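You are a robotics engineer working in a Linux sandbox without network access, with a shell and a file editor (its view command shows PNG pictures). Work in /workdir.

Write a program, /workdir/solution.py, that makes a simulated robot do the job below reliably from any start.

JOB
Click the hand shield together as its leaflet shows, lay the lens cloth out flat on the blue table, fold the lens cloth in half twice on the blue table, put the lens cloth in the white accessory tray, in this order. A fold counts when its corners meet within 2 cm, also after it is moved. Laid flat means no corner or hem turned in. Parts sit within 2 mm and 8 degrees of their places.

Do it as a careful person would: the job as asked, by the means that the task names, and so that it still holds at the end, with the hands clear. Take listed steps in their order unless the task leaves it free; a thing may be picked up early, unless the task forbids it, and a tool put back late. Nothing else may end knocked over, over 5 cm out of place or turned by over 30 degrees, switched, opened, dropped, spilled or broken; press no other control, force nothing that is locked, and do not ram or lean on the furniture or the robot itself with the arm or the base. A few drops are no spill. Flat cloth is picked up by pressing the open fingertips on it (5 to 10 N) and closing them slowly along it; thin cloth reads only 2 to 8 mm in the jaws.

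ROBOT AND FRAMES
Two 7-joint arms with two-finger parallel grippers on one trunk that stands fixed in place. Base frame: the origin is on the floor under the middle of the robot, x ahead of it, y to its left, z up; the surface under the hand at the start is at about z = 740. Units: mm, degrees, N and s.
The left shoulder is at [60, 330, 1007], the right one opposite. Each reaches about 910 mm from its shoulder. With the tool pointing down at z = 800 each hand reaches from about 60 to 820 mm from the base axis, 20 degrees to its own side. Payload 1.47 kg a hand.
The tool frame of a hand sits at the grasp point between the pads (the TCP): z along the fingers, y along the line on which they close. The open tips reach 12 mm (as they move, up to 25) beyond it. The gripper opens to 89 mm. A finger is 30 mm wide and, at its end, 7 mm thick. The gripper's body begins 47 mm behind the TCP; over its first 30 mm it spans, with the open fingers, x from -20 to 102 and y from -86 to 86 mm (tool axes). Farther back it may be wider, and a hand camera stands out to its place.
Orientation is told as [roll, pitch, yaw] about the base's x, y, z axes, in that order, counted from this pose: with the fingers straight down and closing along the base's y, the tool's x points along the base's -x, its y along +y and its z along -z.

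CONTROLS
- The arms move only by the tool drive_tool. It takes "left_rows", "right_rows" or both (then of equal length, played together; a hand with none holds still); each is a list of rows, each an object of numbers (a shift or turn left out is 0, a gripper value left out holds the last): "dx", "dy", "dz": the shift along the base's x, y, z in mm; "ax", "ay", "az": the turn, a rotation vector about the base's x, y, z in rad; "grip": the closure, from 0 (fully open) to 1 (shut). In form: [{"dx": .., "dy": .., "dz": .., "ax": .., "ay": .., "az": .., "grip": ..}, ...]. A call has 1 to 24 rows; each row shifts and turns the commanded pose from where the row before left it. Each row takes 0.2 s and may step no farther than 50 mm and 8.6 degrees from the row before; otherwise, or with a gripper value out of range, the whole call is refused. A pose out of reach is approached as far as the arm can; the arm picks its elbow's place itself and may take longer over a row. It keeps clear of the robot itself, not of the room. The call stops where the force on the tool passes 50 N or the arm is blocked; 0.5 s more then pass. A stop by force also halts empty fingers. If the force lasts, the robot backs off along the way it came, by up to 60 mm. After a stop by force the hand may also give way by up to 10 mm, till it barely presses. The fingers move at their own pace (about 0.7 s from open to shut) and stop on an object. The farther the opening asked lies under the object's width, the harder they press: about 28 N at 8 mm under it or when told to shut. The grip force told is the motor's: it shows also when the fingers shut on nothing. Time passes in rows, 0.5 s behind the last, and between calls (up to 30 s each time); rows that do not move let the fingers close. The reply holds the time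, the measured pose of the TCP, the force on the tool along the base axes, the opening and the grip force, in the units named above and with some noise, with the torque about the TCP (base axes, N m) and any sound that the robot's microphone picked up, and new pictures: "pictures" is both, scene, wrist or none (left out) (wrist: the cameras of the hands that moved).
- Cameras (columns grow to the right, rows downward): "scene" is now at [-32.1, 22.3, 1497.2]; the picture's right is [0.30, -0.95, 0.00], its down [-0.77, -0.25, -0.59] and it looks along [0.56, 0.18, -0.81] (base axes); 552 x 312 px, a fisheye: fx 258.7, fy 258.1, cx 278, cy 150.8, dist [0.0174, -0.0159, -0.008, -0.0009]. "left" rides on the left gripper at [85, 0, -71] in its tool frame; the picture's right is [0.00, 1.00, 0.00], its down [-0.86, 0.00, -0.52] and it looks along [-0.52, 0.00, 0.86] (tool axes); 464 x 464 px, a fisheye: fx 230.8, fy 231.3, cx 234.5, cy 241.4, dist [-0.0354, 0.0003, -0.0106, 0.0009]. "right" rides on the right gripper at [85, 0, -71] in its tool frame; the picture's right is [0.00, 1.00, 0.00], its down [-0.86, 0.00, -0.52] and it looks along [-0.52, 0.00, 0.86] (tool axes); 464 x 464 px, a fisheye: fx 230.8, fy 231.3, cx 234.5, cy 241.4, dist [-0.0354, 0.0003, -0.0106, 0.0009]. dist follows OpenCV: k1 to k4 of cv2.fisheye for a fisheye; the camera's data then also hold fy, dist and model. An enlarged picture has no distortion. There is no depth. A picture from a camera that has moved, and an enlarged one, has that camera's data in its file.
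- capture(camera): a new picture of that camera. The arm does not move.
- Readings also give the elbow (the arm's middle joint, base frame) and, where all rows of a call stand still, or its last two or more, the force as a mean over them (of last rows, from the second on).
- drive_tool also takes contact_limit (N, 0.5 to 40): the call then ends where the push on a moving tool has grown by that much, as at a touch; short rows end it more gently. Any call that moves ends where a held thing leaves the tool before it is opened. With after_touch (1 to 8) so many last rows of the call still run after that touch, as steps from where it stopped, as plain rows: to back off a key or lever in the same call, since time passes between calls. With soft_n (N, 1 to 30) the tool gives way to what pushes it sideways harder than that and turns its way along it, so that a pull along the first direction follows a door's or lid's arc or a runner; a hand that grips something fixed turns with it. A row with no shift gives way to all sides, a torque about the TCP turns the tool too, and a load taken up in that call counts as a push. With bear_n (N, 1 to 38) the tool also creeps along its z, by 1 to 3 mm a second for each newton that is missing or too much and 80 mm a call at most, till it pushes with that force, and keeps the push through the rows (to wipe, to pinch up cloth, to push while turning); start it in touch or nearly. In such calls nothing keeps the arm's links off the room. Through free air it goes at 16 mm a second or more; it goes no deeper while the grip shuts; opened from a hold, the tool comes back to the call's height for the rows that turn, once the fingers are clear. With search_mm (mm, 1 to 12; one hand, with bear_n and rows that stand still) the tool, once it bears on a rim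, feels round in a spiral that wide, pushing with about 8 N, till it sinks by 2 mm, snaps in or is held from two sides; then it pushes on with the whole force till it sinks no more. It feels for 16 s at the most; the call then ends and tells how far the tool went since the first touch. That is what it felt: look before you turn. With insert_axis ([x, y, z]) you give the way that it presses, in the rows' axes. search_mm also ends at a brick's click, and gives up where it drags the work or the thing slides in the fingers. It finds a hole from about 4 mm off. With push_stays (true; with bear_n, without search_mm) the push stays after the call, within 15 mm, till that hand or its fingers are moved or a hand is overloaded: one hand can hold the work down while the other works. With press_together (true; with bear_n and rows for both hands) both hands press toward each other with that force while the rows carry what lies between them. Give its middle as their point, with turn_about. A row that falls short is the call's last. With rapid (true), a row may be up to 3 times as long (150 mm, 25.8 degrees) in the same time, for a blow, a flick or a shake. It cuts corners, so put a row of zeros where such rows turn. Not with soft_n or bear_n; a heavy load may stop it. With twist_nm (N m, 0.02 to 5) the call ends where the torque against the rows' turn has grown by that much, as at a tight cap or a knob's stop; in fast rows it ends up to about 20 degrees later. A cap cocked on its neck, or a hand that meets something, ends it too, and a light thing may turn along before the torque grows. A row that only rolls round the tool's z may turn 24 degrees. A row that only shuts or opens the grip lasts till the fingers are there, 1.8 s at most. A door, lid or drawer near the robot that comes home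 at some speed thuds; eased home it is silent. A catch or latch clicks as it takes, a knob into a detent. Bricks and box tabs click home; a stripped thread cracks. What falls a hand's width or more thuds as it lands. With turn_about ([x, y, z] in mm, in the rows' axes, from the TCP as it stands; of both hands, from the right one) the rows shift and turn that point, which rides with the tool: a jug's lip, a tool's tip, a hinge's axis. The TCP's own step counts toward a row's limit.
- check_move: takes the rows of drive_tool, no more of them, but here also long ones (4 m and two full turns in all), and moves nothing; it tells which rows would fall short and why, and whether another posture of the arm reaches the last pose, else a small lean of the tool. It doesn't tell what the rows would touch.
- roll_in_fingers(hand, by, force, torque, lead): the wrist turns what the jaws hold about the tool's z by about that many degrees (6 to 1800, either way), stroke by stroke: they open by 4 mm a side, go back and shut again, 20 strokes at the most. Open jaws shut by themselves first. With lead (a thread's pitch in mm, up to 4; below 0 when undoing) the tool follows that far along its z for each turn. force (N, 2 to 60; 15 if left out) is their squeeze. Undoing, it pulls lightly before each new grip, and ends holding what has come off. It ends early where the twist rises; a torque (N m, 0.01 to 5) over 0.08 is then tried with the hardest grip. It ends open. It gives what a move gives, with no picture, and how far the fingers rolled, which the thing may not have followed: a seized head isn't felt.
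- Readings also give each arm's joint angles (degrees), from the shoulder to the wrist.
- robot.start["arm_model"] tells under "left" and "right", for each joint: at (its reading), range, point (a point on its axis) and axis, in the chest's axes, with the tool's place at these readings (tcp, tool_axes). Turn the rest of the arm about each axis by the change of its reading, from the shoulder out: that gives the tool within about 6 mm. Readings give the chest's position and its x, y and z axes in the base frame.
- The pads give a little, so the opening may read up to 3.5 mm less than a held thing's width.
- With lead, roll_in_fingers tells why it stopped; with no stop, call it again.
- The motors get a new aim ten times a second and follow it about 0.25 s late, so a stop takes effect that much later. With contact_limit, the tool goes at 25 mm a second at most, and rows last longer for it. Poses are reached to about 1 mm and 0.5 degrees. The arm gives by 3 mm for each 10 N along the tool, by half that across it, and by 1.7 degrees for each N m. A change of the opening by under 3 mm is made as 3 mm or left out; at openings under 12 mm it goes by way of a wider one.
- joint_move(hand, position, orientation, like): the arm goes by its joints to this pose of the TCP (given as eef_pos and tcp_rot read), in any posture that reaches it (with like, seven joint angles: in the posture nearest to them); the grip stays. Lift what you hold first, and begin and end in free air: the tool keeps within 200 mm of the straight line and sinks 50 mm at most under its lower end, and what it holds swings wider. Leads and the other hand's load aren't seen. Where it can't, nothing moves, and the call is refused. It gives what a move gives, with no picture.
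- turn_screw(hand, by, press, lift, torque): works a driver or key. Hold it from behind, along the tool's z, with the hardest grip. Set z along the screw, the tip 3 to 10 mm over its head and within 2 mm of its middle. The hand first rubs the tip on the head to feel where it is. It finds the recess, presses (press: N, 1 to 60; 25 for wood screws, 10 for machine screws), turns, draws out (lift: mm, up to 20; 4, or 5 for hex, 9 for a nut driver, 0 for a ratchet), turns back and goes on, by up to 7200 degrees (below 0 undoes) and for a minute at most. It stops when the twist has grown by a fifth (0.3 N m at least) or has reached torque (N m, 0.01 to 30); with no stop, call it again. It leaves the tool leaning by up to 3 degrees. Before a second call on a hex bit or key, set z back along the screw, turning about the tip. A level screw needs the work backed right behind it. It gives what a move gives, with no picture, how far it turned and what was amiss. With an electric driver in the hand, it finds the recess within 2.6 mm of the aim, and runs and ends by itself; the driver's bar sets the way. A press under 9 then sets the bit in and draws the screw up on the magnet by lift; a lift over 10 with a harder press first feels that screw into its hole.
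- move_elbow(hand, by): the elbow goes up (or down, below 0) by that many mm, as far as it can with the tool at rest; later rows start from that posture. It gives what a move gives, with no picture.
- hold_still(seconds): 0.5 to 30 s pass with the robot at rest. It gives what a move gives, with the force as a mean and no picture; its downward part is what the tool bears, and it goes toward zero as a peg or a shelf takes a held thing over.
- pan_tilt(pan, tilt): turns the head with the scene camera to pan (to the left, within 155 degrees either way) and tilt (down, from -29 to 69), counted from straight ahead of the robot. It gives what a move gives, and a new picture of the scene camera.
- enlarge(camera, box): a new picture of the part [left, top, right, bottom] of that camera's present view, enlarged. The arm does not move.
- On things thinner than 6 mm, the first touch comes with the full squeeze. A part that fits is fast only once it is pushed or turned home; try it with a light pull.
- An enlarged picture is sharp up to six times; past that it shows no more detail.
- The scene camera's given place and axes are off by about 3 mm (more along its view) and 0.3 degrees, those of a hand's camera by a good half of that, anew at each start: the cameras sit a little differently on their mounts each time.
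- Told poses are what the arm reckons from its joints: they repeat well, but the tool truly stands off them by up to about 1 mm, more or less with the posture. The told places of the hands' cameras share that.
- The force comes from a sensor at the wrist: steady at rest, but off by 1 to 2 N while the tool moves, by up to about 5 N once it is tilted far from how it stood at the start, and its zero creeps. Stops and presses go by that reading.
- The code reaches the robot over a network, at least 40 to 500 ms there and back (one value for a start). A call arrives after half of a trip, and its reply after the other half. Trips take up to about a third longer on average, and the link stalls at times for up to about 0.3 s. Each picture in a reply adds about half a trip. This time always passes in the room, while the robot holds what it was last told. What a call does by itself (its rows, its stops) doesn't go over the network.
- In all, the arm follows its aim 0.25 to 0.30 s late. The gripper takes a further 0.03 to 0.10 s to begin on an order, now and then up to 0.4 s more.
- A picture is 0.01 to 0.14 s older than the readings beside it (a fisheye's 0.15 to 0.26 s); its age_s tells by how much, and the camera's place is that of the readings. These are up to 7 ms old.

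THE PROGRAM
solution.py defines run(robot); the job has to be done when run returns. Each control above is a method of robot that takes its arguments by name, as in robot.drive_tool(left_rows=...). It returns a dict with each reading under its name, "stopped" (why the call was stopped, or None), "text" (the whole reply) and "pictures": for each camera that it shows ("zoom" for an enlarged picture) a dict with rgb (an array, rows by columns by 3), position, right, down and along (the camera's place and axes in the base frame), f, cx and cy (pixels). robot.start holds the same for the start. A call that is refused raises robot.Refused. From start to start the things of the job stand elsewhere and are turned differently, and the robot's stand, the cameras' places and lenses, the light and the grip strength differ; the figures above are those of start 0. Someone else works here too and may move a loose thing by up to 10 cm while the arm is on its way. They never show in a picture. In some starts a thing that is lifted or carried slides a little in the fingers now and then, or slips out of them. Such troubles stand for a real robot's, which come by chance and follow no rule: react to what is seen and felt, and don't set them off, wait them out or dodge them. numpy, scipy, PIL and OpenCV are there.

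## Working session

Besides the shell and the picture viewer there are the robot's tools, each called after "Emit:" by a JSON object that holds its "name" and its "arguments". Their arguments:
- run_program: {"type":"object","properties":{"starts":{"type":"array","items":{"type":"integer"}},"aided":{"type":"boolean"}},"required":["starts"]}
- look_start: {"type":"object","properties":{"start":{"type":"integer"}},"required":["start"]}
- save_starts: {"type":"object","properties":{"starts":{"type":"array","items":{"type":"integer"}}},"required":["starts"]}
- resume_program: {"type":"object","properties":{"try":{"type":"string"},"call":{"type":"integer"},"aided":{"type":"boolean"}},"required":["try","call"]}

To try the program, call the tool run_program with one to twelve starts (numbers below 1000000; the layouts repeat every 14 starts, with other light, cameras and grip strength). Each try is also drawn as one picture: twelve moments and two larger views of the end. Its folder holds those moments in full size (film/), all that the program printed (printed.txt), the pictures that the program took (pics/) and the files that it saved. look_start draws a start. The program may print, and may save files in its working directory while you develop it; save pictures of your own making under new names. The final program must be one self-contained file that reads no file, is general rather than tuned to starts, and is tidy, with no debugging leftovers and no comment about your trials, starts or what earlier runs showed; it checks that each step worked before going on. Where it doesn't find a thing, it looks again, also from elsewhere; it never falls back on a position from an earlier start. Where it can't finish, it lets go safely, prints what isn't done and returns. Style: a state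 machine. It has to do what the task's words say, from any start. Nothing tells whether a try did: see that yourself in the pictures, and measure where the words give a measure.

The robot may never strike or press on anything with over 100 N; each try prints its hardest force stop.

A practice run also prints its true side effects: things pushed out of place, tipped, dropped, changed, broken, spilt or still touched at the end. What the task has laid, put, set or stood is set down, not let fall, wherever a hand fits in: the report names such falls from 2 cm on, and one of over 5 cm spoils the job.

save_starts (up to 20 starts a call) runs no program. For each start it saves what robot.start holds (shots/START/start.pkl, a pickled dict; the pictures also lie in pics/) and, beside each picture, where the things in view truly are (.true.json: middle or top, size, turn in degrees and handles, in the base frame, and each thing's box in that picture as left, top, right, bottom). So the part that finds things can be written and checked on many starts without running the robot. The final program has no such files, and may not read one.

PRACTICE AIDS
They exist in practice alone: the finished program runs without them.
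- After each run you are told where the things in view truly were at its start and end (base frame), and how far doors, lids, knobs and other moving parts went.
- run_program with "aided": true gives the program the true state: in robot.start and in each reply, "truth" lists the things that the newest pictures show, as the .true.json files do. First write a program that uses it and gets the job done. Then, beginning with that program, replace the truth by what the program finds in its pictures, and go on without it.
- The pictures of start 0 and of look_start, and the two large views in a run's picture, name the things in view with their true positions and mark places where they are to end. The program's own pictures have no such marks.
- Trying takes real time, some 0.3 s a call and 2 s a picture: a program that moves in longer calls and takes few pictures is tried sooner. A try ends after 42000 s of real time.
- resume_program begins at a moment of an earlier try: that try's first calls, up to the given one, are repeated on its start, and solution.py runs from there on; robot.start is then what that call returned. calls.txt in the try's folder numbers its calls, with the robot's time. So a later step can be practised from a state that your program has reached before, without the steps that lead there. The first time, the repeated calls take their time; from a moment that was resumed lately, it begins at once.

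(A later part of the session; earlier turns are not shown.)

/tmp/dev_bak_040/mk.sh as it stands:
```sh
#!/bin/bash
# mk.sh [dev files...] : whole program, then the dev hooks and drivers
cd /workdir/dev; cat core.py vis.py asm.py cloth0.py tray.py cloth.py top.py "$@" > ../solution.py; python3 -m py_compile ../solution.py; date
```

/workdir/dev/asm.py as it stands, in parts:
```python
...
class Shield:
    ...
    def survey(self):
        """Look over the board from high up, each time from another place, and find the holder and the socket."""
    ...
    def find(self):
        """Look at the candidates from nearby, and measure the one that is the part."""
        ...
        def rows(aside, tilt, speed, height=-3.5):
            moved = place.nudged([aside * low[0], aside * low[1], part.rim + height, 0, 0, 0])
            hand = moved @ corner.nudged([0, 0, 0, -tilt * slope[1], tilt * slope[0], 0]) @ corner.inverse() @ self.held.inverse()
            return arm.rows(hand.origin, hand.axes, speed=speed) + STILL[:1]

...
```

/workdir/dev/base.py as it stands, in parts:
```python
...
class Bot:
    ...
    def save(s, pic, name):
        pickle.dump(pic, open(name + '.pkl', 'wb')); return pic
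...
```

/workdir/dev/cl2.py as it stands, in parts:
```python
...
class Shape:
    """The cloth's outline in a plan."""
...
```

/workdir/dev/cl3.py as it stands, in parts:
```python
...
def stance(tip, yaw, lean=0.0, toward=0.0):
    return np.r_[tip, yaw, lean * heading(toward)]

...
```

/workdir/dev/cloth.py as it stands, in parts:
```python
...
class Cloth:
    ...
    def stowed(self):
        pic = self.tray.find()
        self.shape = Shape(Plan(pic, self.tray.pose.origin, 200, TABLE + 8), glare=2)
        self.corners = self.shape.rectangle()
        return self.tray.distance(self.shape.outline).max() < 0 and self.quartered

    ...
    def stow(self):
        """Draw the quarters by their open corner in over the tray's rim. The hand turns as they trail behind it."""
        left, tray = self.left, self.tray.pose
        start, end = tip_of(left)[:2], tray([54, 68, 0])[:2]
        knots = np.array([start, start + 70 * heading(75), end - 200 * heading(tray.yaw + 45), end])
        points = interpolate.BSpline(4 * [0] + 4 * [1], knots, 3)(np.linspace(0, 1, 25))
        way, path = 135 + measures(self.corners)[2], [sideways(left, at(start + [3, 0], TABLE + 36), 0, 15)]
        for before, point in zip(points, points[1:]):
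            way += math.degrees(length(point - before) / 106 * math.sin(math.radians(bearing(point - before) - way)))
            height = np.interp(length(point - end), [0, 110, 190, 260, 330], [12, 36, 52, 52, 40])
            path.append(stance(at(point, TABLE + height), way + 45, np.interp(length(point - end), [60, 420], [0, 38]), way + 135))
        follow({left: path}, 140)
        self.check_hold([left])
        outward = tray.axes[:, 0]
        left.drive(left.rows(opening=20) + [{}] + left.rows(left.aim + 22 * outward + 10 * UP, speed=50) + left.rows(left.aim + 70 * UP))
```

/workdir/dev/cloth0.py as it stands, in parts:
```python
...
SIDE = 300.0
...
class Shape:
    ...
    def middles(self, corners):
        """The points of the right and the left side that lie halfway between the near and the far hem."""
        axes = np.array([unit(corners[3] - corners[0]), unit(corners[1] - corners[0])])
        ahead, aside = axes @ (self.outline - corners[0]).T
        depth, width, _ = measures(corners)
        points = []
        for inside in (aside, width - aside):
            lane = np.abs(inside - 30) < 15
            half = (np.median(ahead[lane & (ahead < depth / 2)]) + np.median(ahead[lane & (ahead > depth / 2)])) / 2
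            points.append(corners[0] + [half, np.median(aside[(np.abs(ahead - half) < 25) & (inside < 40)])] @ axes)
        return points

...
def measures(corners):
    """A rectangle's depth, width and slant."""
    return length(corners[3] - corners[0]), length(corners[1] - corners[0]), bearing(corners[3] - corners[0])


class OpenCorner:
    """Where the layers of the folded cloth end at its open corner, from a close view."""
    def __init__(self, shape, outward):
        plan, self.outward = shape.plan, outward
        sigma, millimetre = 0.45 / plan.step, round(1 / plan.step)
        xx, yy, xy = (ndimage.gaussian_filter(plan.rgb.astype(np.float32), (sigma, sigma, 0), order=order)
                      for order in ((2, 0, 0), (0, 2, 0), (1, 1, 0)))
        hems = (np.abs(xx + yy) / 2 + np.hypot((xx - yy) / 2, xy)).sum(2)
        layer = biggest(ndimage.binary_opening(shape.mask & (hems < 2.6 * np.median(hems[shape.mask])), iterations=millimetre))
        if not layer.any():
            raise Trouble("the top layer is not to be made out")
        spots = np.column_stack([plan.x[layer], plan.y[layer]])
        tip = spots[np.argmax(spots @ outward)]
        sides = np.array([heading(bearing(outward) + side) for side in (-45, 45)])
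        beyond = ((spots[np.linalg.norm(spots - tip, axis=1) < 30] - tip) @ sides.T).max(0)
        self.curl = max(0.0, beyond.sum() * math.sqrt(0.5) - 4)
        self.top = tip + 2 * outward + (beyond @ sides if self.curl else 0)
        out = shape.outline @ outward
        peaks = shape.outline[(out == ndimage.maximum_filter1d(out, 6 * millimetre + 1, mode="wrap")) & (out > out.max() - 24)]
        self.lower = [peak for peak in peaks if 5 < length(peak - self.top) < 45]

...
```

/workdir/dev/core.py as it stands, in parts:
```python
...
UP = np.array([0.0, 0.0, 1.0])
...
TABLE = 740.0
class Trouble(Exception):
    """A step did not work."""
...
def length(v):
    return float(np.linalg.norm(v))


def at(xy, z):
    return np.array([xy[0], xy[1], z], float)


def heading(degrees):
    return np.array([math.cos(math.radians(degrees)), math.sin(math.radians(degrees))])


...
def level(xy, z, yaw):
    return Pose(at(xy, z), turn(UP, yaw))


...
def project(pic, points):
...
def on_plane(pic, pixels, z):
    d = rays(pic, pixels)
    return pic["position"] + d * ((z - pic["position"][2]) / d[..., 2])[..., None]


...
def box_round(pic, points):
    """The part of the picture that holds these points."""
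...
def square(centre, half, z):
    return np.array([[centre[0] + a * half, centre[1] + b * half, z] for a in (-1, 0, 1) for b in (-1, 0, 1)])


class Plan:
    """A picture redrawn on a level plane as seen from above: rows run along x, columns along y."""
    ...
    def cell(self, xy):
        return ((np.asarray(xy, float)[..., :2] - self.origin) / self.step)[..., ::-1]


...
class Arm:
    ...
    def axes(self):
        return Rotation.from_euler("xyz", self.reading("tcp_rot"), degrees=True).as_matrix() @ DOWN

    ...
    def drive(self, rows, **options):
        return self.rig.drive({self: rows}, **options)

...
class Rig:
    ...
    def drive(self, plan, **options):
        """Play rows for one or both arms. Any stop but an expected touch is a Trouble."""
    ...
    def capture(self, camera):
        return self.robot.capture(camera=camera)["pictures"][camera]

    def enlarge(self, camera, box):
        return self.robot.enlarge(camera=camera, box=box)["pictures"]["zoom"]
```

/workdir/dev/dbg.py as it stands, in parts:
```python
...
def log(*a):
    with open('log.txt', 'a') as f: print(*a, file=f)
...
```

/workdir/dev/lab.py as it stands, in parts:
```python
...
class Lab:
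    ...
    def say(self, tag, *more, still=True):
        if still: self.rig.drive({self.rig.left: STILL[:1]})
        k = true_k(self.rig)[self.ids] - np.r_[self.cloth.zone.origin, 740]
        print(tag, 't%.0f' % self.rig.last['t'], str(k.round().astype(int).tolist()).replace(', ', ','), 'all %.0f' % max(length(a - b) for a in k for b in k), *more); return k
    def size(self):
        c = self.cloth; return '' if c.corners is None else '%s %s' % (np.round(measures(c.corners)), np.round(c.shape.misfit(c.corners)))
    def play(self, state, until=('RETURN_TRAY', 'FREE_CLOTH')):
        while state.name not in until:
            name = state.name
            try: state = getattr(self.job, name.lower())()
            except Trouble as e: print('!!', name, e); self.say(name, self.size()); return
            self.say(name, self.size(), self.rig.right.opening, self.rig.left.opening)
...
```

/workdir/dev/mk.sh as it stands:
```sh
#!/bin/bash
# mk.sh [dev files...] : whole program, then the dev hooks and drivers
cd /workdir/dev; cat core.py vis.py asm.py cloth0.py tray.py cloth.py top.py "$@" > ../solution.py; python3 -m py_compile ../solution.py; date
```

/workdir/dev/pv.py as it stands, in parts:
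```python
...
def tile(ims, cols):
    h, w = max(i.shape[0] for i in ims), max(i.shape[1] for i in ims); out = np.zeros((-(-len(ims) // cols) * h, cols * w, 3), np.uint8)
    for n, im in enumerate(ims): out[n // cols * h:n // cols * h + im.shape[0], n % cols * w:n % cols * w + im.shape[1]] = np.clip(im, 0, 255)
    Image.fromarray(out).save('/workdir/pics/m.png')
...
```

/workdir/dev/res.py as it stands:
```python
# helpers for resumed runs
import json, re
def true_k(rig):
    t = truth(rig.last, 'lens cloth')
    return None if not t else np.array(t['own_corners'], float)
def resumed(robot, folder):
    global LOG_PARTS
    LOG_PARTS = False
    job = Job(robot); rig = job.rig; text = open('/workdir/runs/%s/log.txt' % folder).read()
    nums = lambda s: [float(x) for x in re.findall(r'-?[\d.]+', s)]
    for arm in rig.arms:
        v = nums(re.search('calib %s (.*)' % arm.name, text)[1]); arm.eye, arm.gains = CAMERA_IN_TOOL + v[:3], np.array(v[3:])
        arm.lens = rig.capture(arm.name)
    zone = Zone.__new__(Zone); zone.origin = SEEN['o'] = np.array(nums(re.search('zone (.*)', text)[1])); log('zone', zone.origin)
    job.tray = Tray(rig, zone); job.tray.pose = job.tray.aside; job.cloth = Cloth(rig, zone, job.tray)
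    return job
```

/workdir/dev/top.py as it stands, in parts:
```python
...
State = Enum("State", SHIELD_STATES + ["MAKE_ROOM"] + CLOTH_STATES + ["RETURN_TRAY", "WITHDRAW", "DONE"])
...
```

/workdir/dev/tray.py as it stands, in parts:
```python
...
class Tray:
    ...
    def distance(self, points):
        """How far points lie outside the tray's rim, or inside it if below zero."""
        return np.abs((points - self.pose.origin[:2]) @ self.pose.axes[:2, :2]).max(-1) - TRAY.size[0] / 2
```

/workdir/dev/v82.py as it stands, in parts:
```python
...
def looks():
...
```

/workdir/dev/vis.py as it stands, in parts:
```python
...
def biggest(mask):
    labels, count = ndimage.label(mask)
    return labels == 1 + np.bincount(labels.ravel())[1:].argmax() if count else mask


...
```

```bash
cd /workdir/dev; cat > v83.py <<'E'
from v82 import *
want = sys.argv[1:]; ims = []
for spec, pic, centre, outward, floor, tray, K in looks():
    if spec not in want: continue
    plan = Plan(pic, centre, 34, floor + 3, 0.3); shape = Shape(plan, glare=0.5 if tray else 20); c = OpenCorner(shape, outward)
    im = np.clip(plan.rgb, 0, 255).astype(np.uint8); m = im.copy()
    sigma = 1.5; xx, yy, xy = (ndimage.gaussian_filter(plan.rgb.astype(np.float32), (sigma, sigma, 0), order=o) for o in ((2, 0, 0), (0, 2, 0), (1, 1, 0)))
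    hems = (np.abs(xx + yy) / 2 + np.hypot((xx - yy) / 2, xy)).sum(2)
    lab, n = ndimage.label(ndimage.binary_opening(shape.mask & (hems < 2.6 * np.median(hems[shape.mask])), iterations=3))
    m = (np.random.RandomState(1).randint(60, 255, (n + 1, 3)) * (np.arange(n + 1) > 0)[:, None]).astype(np.uint8)[lab]
    for i, k in enumerate(K): cv2.circle(im, tuple(map(int, plan.cell(on_plane(pic, project(pic, k), floor + 3)))), 2, (255, 0, 0), -1)
    cv2.circle(im, tuple(map(int, plan.cell(c.top))), 4, (0, 0, 255), 1)
    for p in c.lower: cv2.circle(im, tuple(map(int, plan.cell(p))), 4, (0, 150, 0), 1)
    cv2.putText(im, spec + ' %.0f' % c.scatter, (3, 14), 0, 0.45, (0, 0, 0), 1); ims += [im, m]
tile(ims, 6)
E
python3 v83.py 66:177:48 66:177:50 66:179:113 66:179:162 69:185:134 69:190:104 69:190:106 69:191:86 69:191:118 66:177:90 69:186:77 66:173:111
```

```text
(no output)
```

View /workdir/pics/m.png

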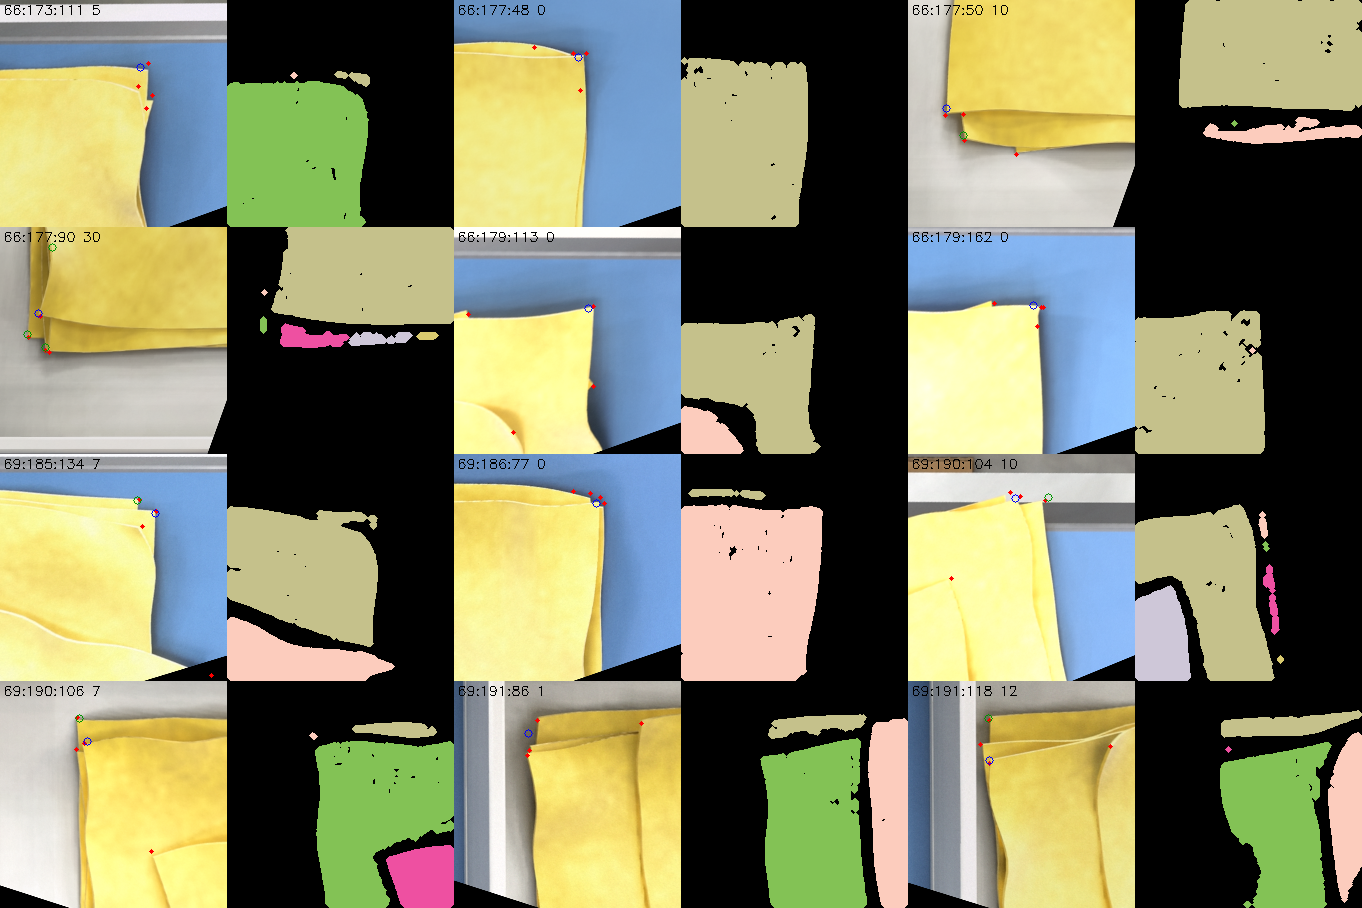

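```bash
cd /workdir/dev; cat > ed.py <<'E'
def edit(f, *pairs):
    s = open(f).read()
    for a, b in pairs:
        assert s.count(a) == 1, (f, a, s.count(a)); s = s.replace(a, b)
    open(f, 'w').write(s)
E
python3 - <<'E'
from ed import edit
edit('cloth0.py', ('''        layer = biggest(ndimage.binary_opening(shape.mask & (hems < 2.6 * np.median(hems[shape.mask])), iterations=millimetre))
        if not layer.any():
            raise Trouble("the top layer is not to be made out")
        spots = np.column_stack([plan.x[layer], plan.y[layer]])
''', '''        labels, count = ndimage.label(ndimage.binary_opening(shape.mask & (hems < 2.6 * np.median(hems[shape.mask])), iterations=millimetre))
        layers = [np.column_stack([plan.x[labels == k], plan.y[labels == k]]) for k in range(1, count + 1)]
        layers = [spots for spots in layers if len(spots) * plan.step ** 2 > 50]
        if not layers:
            raise Trouble("the top layer is not to be made out")
        spots = min(layers, key=lambda spots: (spots @ outward).min())
'''), ('if 5 < length(peak - self.top) < 45]', 'if length(peak - self.top) > 5]'))
E
./mk.sh dbg.py; python3 v82.py > /tmp/new.txt; diff /tmp/old.txt /tmp/new.txt | grep '^[<>]'
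```

```text
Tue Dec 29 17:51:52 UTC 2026
< 66:179:113  - true 43.9 z 16 est  0.0 curl 0.0 FALSE ACCEPT
> 66:179:113  - true 43.9 z 16 est 44.5 curl 3.7 
< 66:180:162  T true 22.0 z 15 est 22.1 curl 1.1 
> 66:180:162  T true 22.0 z 15 est 34.6 curl 0.0 
< 69:185:134  - true 56.1 z  8 est  6.8 curl 0.0 FALSE ACCEPT
> 69:185:134  - true 56.1 z  8 est 49.7 curl 0.0 
< 69:190:104  - true 35.0 z  4 est  9.8 curl 0.0 FALSE ACCEPT
< 69:190:106  T true 44.4 z  5 est  7.1 curl 0.0 FALSE ACCEPT
> 69:190:104  - true 35.0 z  4 est 39.0 curl 0.0 
> 69:190:106  T true 44.4 z  5 est 46.1 curl 0.0 
< 69:191:86   T true 34.2 z  9 est  1.0 curl 0.4 FALSE ACCEPT
> 69:191:86   T true 34.2 z  9 est 31.6 curl 0.0 
< 69:191:118  T true 34.0 z 14 est 12.5 curl 0.0 FALSE ACCEPT
> 69:191:118  T true 34.0 z 14 est 35.8 curl 2.1 
```

```bash
cd /workdir/dev; cat > v84.py <<'E'
import glob, sys, re, json, numpy as np
L = np.linalg.norm
for run in sys.argv[1:]:
  for d in sorted(glob.glob(f'/workdir/runs/{run}_start*')):
    try: recs = [json.loads(l) for l in open(d + '/fold.jsonl')]
    except OSError: continue
    text = open(d + '/log.txt').read().split('\n'); prev = []; last = None; pinches = []; st = None
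    for l in text:
        if l.startswith('=='):
            st = l.split()[1]
            if st in ('SPREAD_CLOTH', 'LAY_BACK', 'TURN_CLOTH'): last = st[0]
            if st == 'FOLD_ONCE': prev.append(last); pinches.append('')
        if st == 'FOLD_ONCE' and l.startswith('  pinch'): pinches[-1] = l[10:]
    flats = [i for i, r in enumerate(recs) if r['tag'] == 'flat']
    for n, i in enumerate(flats):
        f = recs[i]; s = recs[i + 1] if i + 1 < len(recs) and recs[i + 1]['tag'] == 'strip' else None
        if not s: continue
        k = np.array(f['k']); r = np.array(f['rect']); q = np.array(s['k'])
        P = [np.array([float(x) for x in m.split()]) for m in re.findall(r'\[([-\d ]+)\]', pinches[n])]
        g = ' '.join('%3.0f/%3.0f' % (abs(p[0] - k[a, 0]), abs(k[b, 0] - p[0])) for p, (a, b) in zip(P, ((0, 2), (1, 3))))
        print(d[-12:], prev[n] if n < len(prev) else '?', 'rect %3.0fx%3.0f' % (L(r[3] - r[0]), L(r[1] - r[0])), 'true depth %3.0f %3.0f' % (L(k[0] - k[2]), L(k[1] - k[3])), 'pinch', g,
              'top-low near', np.round(q[0] - q[2]).astype(int), 'far', np.round(q[1] - q[3]).astype(int), s.get('ok'), re.findall(r'=([\d.]+)', pinches[n]))
E
python3 v84.py 066 069
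```

```text
066_start173 L rect 296x290 true depth 290 295 pinch 147/143 150/144 top-low near [0 1 4] far [-4  1  0] True ['2.3', '2.1']
066_start173 L rect 296x293 true depth 288 294 pinch 150/138 152/142 top-low near [-248   11   -5] far [-256    8   -7] False ['0.7', '2.1']
066_start174 L rect 297x291 true depth 291 287 pinch 146/145 142/145 top-low near [2 5 5] far [-2 -2 16] True ['2.3', '2.3']
066_start174 L rect 295x287 true depth 293 288 pinch 147/146 150/137 top-low near [6 6 5] far [3 2 0] True ['2.0', '2.3']
066_start175 L rect 297x291 true depth 289 290 pinch 147/142 149/141 top-low near [-4  1  3] far [-5 11 -2] True ['2.0', '2.4']
066_start176 L rect 296x289 true depth 295 288 pinch 148/147 143/145 top-low near [12  3  3] far [ 6 -2 11] True ['1.9', '2.4']
066_start176 L rect 297x291 true depth 294 292 pinch 151/143 150/142 top-low near [-6  2  0] far [-6 12 -4] True ['1.9', '1.9']
066_start176 L rect 297x288 true depth 287 292 pinch 146/141 145/146 top-low near [5 6 5] far [0 5 2] True ['1.9', '1.9']
066_start177 L rect 296x291 true depth 286 289 pinch 146/140 146/143 top-low near [0 7 0] far [0 1 7] True ['2.0', '2.0']
066_start177 L rect 297x289 true depth 292 291 pinch 148/144 147/144 top-low near [-3  2  1] far [-8  5  0] True ['2.0', '2.0']
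066_start177 L rect 297x293 true depth 294 292 pinch 149/145 147/145 top-low near [6 6 3] far [5 0 0] True ['2.0', '2.4']
066_start177 L rect 298x291 true depth 292 294 pinch 148/144 150/144 top-low near [4 6 6] far [4 3 0] True ['2.0', '2.4']
066_start178 L rect 297x290 true depth 288 285 pinch 145/143 146/138 top-low near [10 -2  1] far [3 8 4] True ['2.4', '2.4']
066_start179 L rect 298x292 true depth 290 292 pinch 142/148 145/147 top-low near [-8 -5  5] far [-7  8 -9] True ['1.9', '1.9']
066_start179 T rect 290x288 true depth 281 285 pinch 136/145 137/147 top-low near [  5 -20   8] far [ 8  4 10] True ['2.3', '1.9']
066_start179 L rect 297x288 true depth 291 283 pinch 143/148 146/136 top-low near [-6  0  6] far [-11   8   7] True ['2.3', '2.3']
066_start180 L rect 298x292 true depth 286 295 pinch 145/141 151/144 top-low near [1 2 4] far [-4  4  0] True ['2.0', '2.4']
066_start181 L rect 298x293 true depth 294 284 pinch 148/146 149/134 top-low near [3 0 2] far [2 4 0] True ['2.6', '2.6']
066_start181 L rect 297x290 true depth 291 288 pinch 149/142 147/141 top-low near [ 2  7 -3] far [10 -1  1] True ['1.9', '2.6']
066_start182 L rect 296x288 true depth 291 291 pinch 149/142 153/137 top-low near [4 4 1] far [4 1 1] True ['2.5', '2.0']
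066_start182 L rect 296x292 true depth 292 295 pinch 148/144 151/144 top-low near [ 7 -2  5] far [-2  0  0] True ['2.0', '2.0']
066_start182 L rect 296x290 true depth 291 286 pinch 149/142 145/141 top-low near [9 5 5] far [13 -2  0] True ['2.5', '1.5']
066_start183 L rect 297x291 true depth 291 294 pinch 149/142 150/144 top-low near [2 0 7] far [-7  3  0] True ['2.3', '2.3']
069_start184 L rect 297x291 true depth 295 293 pinch 146/149 148/145 top-low near [-1  0  7] far [-1  7  2] True ['2.0', '2.0']
069_start184 L rect 298x291 true depth 283 291 pinch 145/137 147/144 top-low near [-2 -1  0] far [-6  7  2] True ['2.4', '2.0']
069_start185 T rect 290x294 true depth 272 291 pinch 140/132 137/154 top-low near [1 4 0] far [  3 -16   6] True ['2.0', '2.0']
069_start186 L rect 299x292 true depth 294 294 pinch 147/147 146/148 top-low near [5 2 0] far [3 4 6] True ['2.0', '2.0']
069_start186 L rect 297x290 true depth 287 295 pinch 142/145 148/147 top-low near [-20 -25  -5] far [-19   6  -4] True ['1.5', '2.4']
069_start187 L rect 296x288 true depth 287 288 pinch 143/144 142/146 top-low near [20  6  1] far [ 29 -15  -6] False ['2.0', '2.0']
069_start187 L rect 297x291 true depth 290 294 pinch 141/149 143/151 top-low near [-1 -9  1] far [-8  3  5] True ['2.0', '2.0']
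069_start189 L rect 297x290 true depth 295 293 pinch 145/150 144/149 top-low near [6 2 0] far [3 4 0] True ['2.4', '2.4']
069_start189 L rect 296x288 true depth 291 291 pinch 142/148 147/143 top-low near [6 3 1] far [2 8 0] True ['2.4', '1.9']
069_start190 L rect 297x291 true depth 295 291 pinch 147/148 145/146 top-low near [12  1  1] far [5 2 8] True ['2.4', '2.4']
069_start190 L rect 297x290 true depth 295 293 pinch 149/146 146/147 top-low near [10  5  4] far [ 6 -4  9] True ['2.0', '2.0']
069_start191 L rect 295x289 true depth 293 290 pinch 147/146 144/146 top-low near [8 8 5] far [4 5 3] True ['2.0', '2.0']
069_start191 L rect 296x287 true depth 288 290 pinch 145/143 145/145 top-low near [ 5 12  9] far [3 5 1] True ['2.3', '2.0']
069_start192 L rect 297x292 true depth 288 295 pinch 148/140 146/149 top-low near [-3  5  3] far [-4  2  4] True ['2.5', '2.5']
069_start194 L rect 296x291 true depth 295 294 pinch 143/151 146/147 top-low near [2 0 5] far [-2  4  0] True ['2.0', '2.5']
069_start194 T rect 290x289 true depth 285 287 pinch 140/144 138/149 top-low near [-12 -19   7] far [-10  -1   2] True ['2.0', '2.0']
069_start195 L rect 299x290 true depth 293 279 pinch 146/147 144/135 top-low near [9 4 3] far [6 4 5] True ['2.3', '2.1']
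```

```bash
cd /workdir/dev; python3 - <<'E'
from ed import edit
edit('cloth0.py', ('''            half = (np.median(ahead[lane & (ahead < depth / 2)]) + np.median(ahead[lane & (ahead > depth / 2)])) / 2
''', '''            near, far = np.median(ahead[lane & (ahead < depth / 2)]), np.median(ahead[lane & (ahead > depth / 2)])
            half = near + max(far - near, SIDE - 4) / 2  # slack gathers at the far side, where the hands let go
'''))
E
cat > e37.py <<'E'
def run(robot):
    lab = Lab(robot, '044_start148', [1, 0, 2, 3]); c = lab.cloth; job = lab.job
    job.tray.home = level(c.zone(230, 450), TABLE, 15)
    job.tray.find(); c.survey(); lab.say('start', lab.size())
    c.depth = measures(c.corners)[0]; job.cloth_steps, job.tries = 3, 0
    f0 = follow
    def spy(paths, *a, **k):
        path = paths.get(c.left, [])
        if len(path) < 20: return f0(paths, *a, **k)
        for part in (path[:1], path[1:7], path[7:13], path[13:19], path[19:]):
            r = f0({c.left: part}, *a, **k); lab.say('  drag', np.round(part[-1] - np.r_[c.zone.origin, 740, 0, 0, 0]), c.left.opening, still=False)
            pic = lab.rig.capture('scene'); lab.rig.enlarge('scene', box_round(pic, square(part[-1][:2] - [40, 40], 170, TABLE)))
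        return r
    globals()['follow'] = spy
    lab.play(State.FETCH_TRAY, until=('DONE', 'FREE_CLOTH'))
E
./mk.sh dbg.py res.py lab.py e37.py
```

```text
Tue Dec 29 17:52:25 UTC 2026
```

Emit:
{"name": "resume_program", "arguments": {"try": "065_start148", "call": 183, "aided": true}}

```text
start 148: the program ran to its end; ended at 366 s after 56 calls; force stops 0; side effects: hs tray was pushed out of place; picture: runs/070_start148/film.png
truly, at the start (base frame, mm): clear cover glass middle [690.0, -138.0, 759.0], turned -90.0 degrees; dark green filter glass middle [610.0, -138.0, 759.0], turned -90.0 degrees; clear cover glass middle [530.0, -138.0, 759.0], turned -90.0 degrees; yellow glass retainer middle [448.0, -138.0, 756.0], turned -90.0 degrees; black shield grip middle [434.0, 55.0, 771.0], turned 0.0 degrees; lens cloth middle [574.0, 271.0, 760.0], its own corners [[549.0, 383.0, 741.0], [624.0, 298.0, 742.0], [525.0, 169.0, 755.0], [575.0, 186.0, 791.0]], 21% lying open; blue table top [720.0, 340.0, 740.0], turned -90.0 degrees; white accessory tray top [552.0, 615.0, 744.0], turned -71.0 degrees; short kitting board middle [570.0, -20.0, 749.0], turned -90.0 degrees; hand shield middle [604.0, 58.0, 766.0], turned -90.0 degrees
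truly, at the end (base frame, mm): clear cover glass middle [690.0, -138.0, 759.0], turned -90.0 degrees; dark green filter glass middle [610.0, -138.0, 759.0], turned -90.0 degrees; clear cover glass middle [530.0, -138.0, 759.0], turned -90.0 degrees; yellow glass retainer middle [448.0, -138.0, 756.0], turned -90.0 degrees; black shield grip middle [434.0, 55.0, 771.0], turned 0.0 degrees; lens cloth middle [590.0, 566.0, 748.0], its own corners [[679.0, 604.0, 745.0], [675.0, 610.0, 747.0], [675.0, 614.0, 745.0], [670.0, 612.0, 745.0]], 27% lying open; blue table top [720.0, 340.0, 740.0], turned -90.0 degrees; white accessory tray top [577.0, 552.0, 744.0], turned -90.0 degrees; white accessory tray middle [577.0, 552.0, 755.0], turned -90.0 degrees; short kitting board middle [570.0, -20.0, 749.0], turned -90.0 degrees; hand shield middle [604.0, 58.0, 766.0], turned -90.0 degrees
start t306 [[23,191,3],[25,186,1],[20,189,2],[23,179,1]] all 12 [150. 152.  -3.] [3. 1. 5.]
FETCH_TRAY t324 [[23,191,3],[25,186,1],[20,189,2],[23,179,1]] all 12 [150. 152.  -3.] [2. 1. 5.] 18.1 30.0
SHIFT_CLOTH t339 [[-29,189,-1],[-26,184,-7],[-32,186,-5],[-28,177,-4]] all 12 [140. 151.   0.] [2. 2. 8.] 18.1 75.8
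TAKE_QUARTERS t349 [[-27,183,33],[-23,177,26],[-30,180,28],[-25,173,22]] all 15 [140. 151.   0.] [2. 2. 8.] 18.1 3.3
  drag t350 [[-20,184,64],[-17,178,57],[-23,181,60],[-20,174,53]] all 15 [-26. 159.  36. 174.  12. -45.] 3.0
  drag t352 [[24,221,71],[23,217,62],[20,222,67],[19,216,58]] all 15 [  4. 213.  40. 149. -16. -26.] 3.0
  drag t355 [[85,269,86],[84,267,77],[82,273,82],[81,269,72]] all 15 [ 69. 276.  52. 115. -19.  -9.] 3.0
  drag t357 [[163,341,77],[164,338,68],[163,345,73],[162,342,63]] all 14 [158. 353.  42.  95.  -8.  -1.] 3.0
  drag t359 [[260,437,50],[262,434,42],[261,442,46],[261,439,36]] all 14 [260. 449.  12.  90.  -0.   0.] 3.0
!! STOW_CLOTH the cloth does not lie folded in the tray
STOW_CLOTH t366 [[303,438,7],[307,432,5],[303,442,5],[298,440,5]] all 12 [154. 151. -19.] [8. 2. 6.]
```

```bash
cd /workdir/runs; cat 070*/printed.txt; ls 070*/pics | grep -c png
```

```text
start t306 [[23,191,3],[25,186,1],[20,189,2],[23,179,1]] all 12 [150. 152.  -3.] [3. 1. 5.]
FETCH_TRAY t324 [[23,191,3],[25,186,1],[20,189,2],[23,179,1]] all 12 [150. 152.  -3.] [2. 1. 5.] 18.1 30.0
SHIFT_CLOTH t339 [[-29,189,-1],[-26,184,-7],[-32,186,-5],[-28,177,-4]] all 12 [140. 151.   0.] [2. 2. 8.] 18.1 75.8
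TAKE_QUARTERS t349 [[-27,183,33],[-23,177,26],[-30,180,28],[-25,173,22]] all 15 [140. 151.   0.] [2. 2. 8.] 18.1 3.3
  drag t350 [[-20,184,64],[-17,178,57],[-23,181,60],[-20,174,53]] all 15 [-26. 159.  36. 174.  12. -45.] 3.0
  drag t352 [[24,221,71],[23,217,62],[20,222,67],[19,216,58]] all 15 [  4. 213.  40. 149. -16. -26.] 3.0
  drag t355 [[85,269,86],[84,267,77],[82,273,82],[81,269,72]] all 15 [ 69. 276.  52. 115. -19.  -9.] 3.0
  drag t357 [[163,341,77],[164,338,68],[163,345,73],[162,342,63]] all 14 [158. 353.  42.  95.  -8.  -1.] 3.0
  drag t359 [[260,437,50],[262,434,42],[261,442,46],[261,439,36]] all 14 [260. 449.  12.  90.  -0.   0.] 3.0
!! STOW_CLOTH the cloth does not lie folded in the tray
STOW_CLOTH t366 [[303,438,7],[307,432,5],[303,442,5],[298,440,5]] all 12 [154. 151. -19.] [8. 2. 6.]
19
```

```bash
cd /workdir/runs/070_start148; ls pics | grep png; ls *.pkl; python3 - <<'E'
import glob
from PIL import Image
fs = [f for f in sorted(glob.glob('pics/*_zoom.png'))][-5:] + [sorted(glob.glob('pics/*_left.png'))[-1]]
out = Image.new('RGB', (1380, 920))
for i, f in enumerate(fs): out.paste(Image.open(f).resize((460, 460)), (i % 3 * 460, i // 3 * 460))
out.save('/workdir/pics/m.png')
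E
tail -22 log.txt | cut -c1-220
```

```text
219_left.png
220_right.png
222_left.png
224_left.png
227_left.png
236_left.png
238_left.png
250_left.png
260_scene.png
261_zoom.png
263_scene.png
264_zoom.png
266_scene.png
267_zoom.png
269_scene.png
270_zoom.png
272_scene.png
273_zoom.png
276_left.png
p_001_find.pkl
p_002_survey.pkl
p_003_find.pkl
p_004_find.pkl
p_005_survey.pkl
p_006_survey.pkl
p_007_find.pkl
== TAKE_QUARTERS t339
t342.0 l [325.3,369.2,789.3] [44.9,22.1,179.8] F[-2.7,0.6,-0.8] T[-0.14,-0.29,0.26] w64.0/0.0 J[34,4,-74,158,59,61,-99] r [382.3,-59.2,1014.6] [-0.1,-0.1,-134.9] F[0.9,0.3,-0.5] T[-0.04,0.13,0.0] w18.1/0.1 J[58,-11,-16,1
t343.2 l [331.3,366.1,733.9] [45.0,22.1,179.9] F[-2.8,0.7,-1.0] T[-0.15,-0.3,0.27] w64.0/0.1 J[20,28,-55,153,77,73,-114] r [382.0,-58.8,1014.6] [-0.1,0.0,-134.9] F[0.6,0.5,-0.8] T[-0.06,0.09,0.0] w18.1/0.0 J[58,-11,-16,1
t344.7 l [330.6,328.0,733.8] [44.9,22.0,179.9] F[-2.9,0.7,-1.3] T[-0.19,-0.32,0.27] w64.0/0.1 J[27,23,-55,158,83,69,-113]  
t346.5 l [336.2,348.3,758.6] [44.9,22.0,179.9] F[-5.2,1.0,-1.0] T[-0.19,-0.33,0.28] w14.1/0.1 J[28,17,-61,157,74,67,-107]  
t348.1 l [336.0,347.9,760.7] [45.3,22.3,179.8] F[-4.9,-0.1,3.0] T[-0.37,-0.4,0.21] w3.3/27.9 J[28,17,-61,157,73,67,-107]  
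  shut 1.6s l=3.3/28
  ct take_end cloth [[-23,177,26],[-27,183,33],[-30,180,28],[-25,173,22]] top 39 open 0.25 pairs 10 10 | 6 6 all 15
t348.9  
== STOW_CLOTH t349
t350.0 l [341.4,348.7,792.9] [44.9,15.0,179.9] F[-2.8,0.4,-1.0] T[-0.13,-0.3,0.27] w3.0/27.8 J[37,2,-70,156,57,58,-86]  
t352.4 l [382.6,395.3,801.3] [30.7,0.0,149.1] F[-1.5,-0.5,0.3] T[0.07,-0.19,0.1] w3.0/27.5 J[36,19,-60,134,35,68,-79] r [381.8,-58.7,1014.7] [-0.1,0.0,-134.9] F[0.3,0.4,-0.7] T[-0.06,0.04,0.01] w18.1/0.1 J[58,-11,-16,120
t354.6 l [448.8,451.6,815.9] [20.7,-0.3,115.0] F[-0.4,-1.0,0.5] T[0.14,-0.05,-0.01] w3.0/27.8 J[32,27,-54,119,24,67,-102]  
t356.7 l [533.5,524.9,806.7] [8.7,-0.1,94.8] F[-0.6,-0.7,0.2] T[0.09,-0.05,0.01] w3.0/28.0 J[20,35,-47,107,26,58,-125]  
t358.8 l [632.8,621.1,779.9] [-0.1,0.3,89.9] F[-0.8,-1.2,4.9] T[0.01,0.05,0.0] w3.0/28.1 J[0,53,-37,79,35,59,-135] r [381.7,-58.9,1014.7] [-0.1,0.0,-134.9] F[0.5,0.3,-0.7] T[-0.05,0.07,-0.01] w18.1/0.1 J[58,-11,-16,120,-
t361.9 l [653.5,620.1,856.9] [0.0,0.2,90.0] F[-0.2,-0.6,-0.1] T[0.1,-0.02,-0.01] w20.0/0.0 J[-2,50,-38,69,30,69,-131] r [381.9,-58.7,1014.7] [-0.1,-0.1,-134.9] F[0.3,0.3,-0.6] T[-0.04,0.04,0.0] w18.1/0.1 J[58,-11,-16,120
  ct stow cloth [[307,432,5],[303,438,7],[303,442,5],[298,440,5]] top 24 open 0.27 pairs 7 5 | 4 12 all 12
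t365.1 l [508.6,512.7,990.2] [-0.1,5.9,179.9] F[-0.6,-0.3,-0.5] T[0.06,-0.08,0.01] w20.0/0.1 J[71,14,-100,116,19,62,-36]  
  pic 007_find cloth [[307,432,5],[303,438,7],[303,442,5],[298,440,5]] top 24 open 0.27 pairs 7 5 | 4 12 all 12
    fit white tray [577.9 552.8 740. ] yaw -0.1 moved [ 1.05 -1.07  0.  ] [ 0.   0.  -0.1] share 1.00
!! the cloth does not lie folded in the tray
t366.4  
```

View /workdir/pics/m.png

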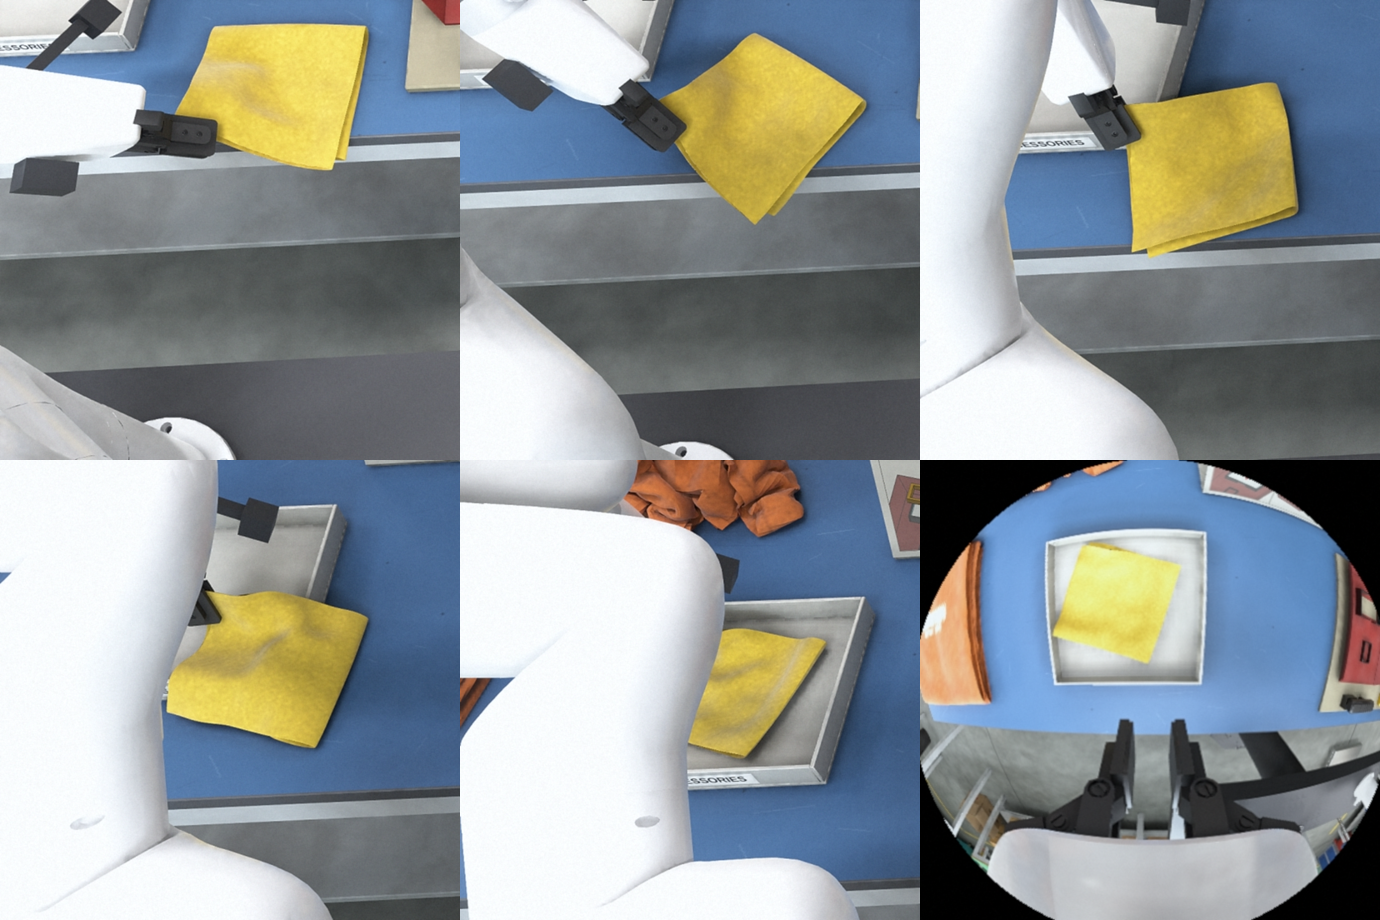

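```bash
cd /workdir/dev; python3 - <<'E'
from ed import edit
edit('cloth.py', ('tray([54, 68, 0])', 'tray([33, 68, 0])'),
 ('''            height = np.interp(length(point - end), [0, 110, 190, 260, 330], [12, 36, 52, 52, 40])
            path.append(stance(at(point, TABLE + height), way + 45, np.interp(length(point - end), [60, 420], [0, 38]), way + 135))
''', '''            height = np.interp(length(point - end), [0, 110, 190, 260, 330], [15, 38, 52, 52, 40])
            lean = np.interp(length(point - end), [60, 400], [0, 38])
            yaw = way + 62 - 0.45 * lean  # the cloth sits askew in the jaws, which took it tilted
            path.append(stance(at(point, TABLE + height), yaw, lean, yaw + 90))
'''),
 ('''        outward = tray.axes[:, 0]
        left.drive(left.rows(opening=20) + [{}] + left.rows(left.aim + 22 * outward + 10 * UP, speed=50) + left.rows(left.aim + 70 * UP))
''', '''        wipe = at(20 * heading(path[-1][3] - 90), 8)  # lays the corner down that stood between the fingers
        left.drive(left.rows(opening=20) + [{}] + left.rows(left.aim + wipe, speed=50) + left.rows(left.aim + 70 * UP))
'''), ('self.tray.distance(self.shape.outline).max() < 0 and', 'self.tray.distance(self.shape.outline).max() < 5 and'))
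E
cat > e37.py <<'E'
def run(robot):
    lab = Lab(robot, '044_start148', [1, 0, 2, 3]); c = lab.cloth; job = lab.job
    job.tray.home = level(np.array([552, 615]), TABLE, 19)
    job.tray.find(); c.survey(); lab.say('start', lab.size())
    c.depth = measures(c.corners)[0]; job.cloth_steps, job.tries = 3, 0
    lab.play(State.FETCH_TRAY, until=('DONE', 'FREE_CLOTH'))
E
./mk.sh dbg.py res.py lab.py e37.py
```

```text
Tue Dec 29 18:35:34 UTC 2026
```

Emit:
{"name": "resume_program", "arguments": {"try": "065_start148", "call": 183, "aided": true}}

```text
start 148: the program ran to its end; ended at 391 s after 64 calls; force stops 0; side effects: none; picture: runs/071_start148/film.png
truly, at the start (base frame, mm): clear cover glass middle [690.0, -138.0, 759.0], turned -90.0 degrees; dark green filter glass middle [610.0, -138.0, 759.0], turned -90.0 degrees; clear cover glass middle [530.0, -138.0, 759.0], turned -90.0 degrees; yellow glass retainer middle [448.0, -138.0, 756.0], turned -90.0 degrees; black shield grip middle [434.0, 55.0, 771.0], turned 0.0 degrees; lens cloth middle [574.0, 271.0, 760.0], its own corners [[549.0, 383.0, 741.0], [624.0, 298.0, 742.0], [525.0, 169.0, 755.0], [575.0, 186.0, 791.0]], 21% lying open; blue table top [720.0, 340.0, 740.0], turned -90.0 degrees; white accessory tray top [552.0, 615.0, 744.0], turned -71.0 degrees; short kitting board middle [570.0, -20.0, 749.0], turned -90.0 degrees; hand shield middle [604.0, 58.0, 766.0], turned -90.0 degrees
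truly, at the end (base frame, mm): clear cover glass middle [690.0, -138.0, 759.0], turned -90.0 degrees; dark green filter glass middle [610.0, -138.0, 759.0], turned -90.0 degrees; clear cover glass middle [530.0, -138.0, 759.0], turned -90.0 degrees; yellow glass retainer middle [448.0, -138.0, 756.0], turned -90.0 degrees; black shield grip middle [434.0, 55.0, 771.0], turned 0.0 degrees; lens cloth middle [556.0, 625.0, 747.0], its own corners [[602.0, 713.0, 745.0], [601.0, 711.0, 747.0], [598.0, 714.0, 746.0], [593.0, 711.0, 745.0]], 26% lying open; blue table top [720.0, 340.0, 740.0], turned -90.0 degrees; white accessory tray top [551.0, 616.0, 744.0], turned -71.0 degrees; white accessory tray middle [551.0, 616.0, 755.0], turned -71.0 degrees
start t306 [[23,191,3],[25,186,1],[20,189,2],[23,179,1]] all 12 [150. 152.  -3.] [3. 2. 5.]
FETCH_TRAY t323 [[23,191,3],[25,186,1],[20,189,2],[23,179,1]] all 12 [150. 152.  -3.] [2. 1. 5.] 18.1 30.0
SHIFT_CLOTH t333 [[-29,188,-1],[-26,183,-7],[-31,186,-4],[-28,177,-3]] all 11 [140. 150.  -0.] [2. 1. 8.] 18.1 75.8
TAKE_QUARTERS t343 [[-27,182,33],[-23,177,26],[-30,180,28],[-25,173,22]] all 14 [140. 150.  -0.] [2. 1. 8.] 18.1 3.3
STOW_CLOTH t370 [[281,453,7],[284,455,5],[280,457,6],[274,455,5]] all 10 [152. 151.  -1.] [5. 2. 2.] 18.1 0.0
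RETURN_TRAY t386 [[229,539,7],[230,541,5],[226,542,6],[221,539,5]] all 9 [152. 151.  -1.] [5. 2. 2.] 18.1 30.0
WITHDRAW t391 [[229,539,7],[230,541,5],[226,542,6],[221,539,5]] all 9 [152. 151.  -1.] [5. 2. 2.] 18.1 30.0
```

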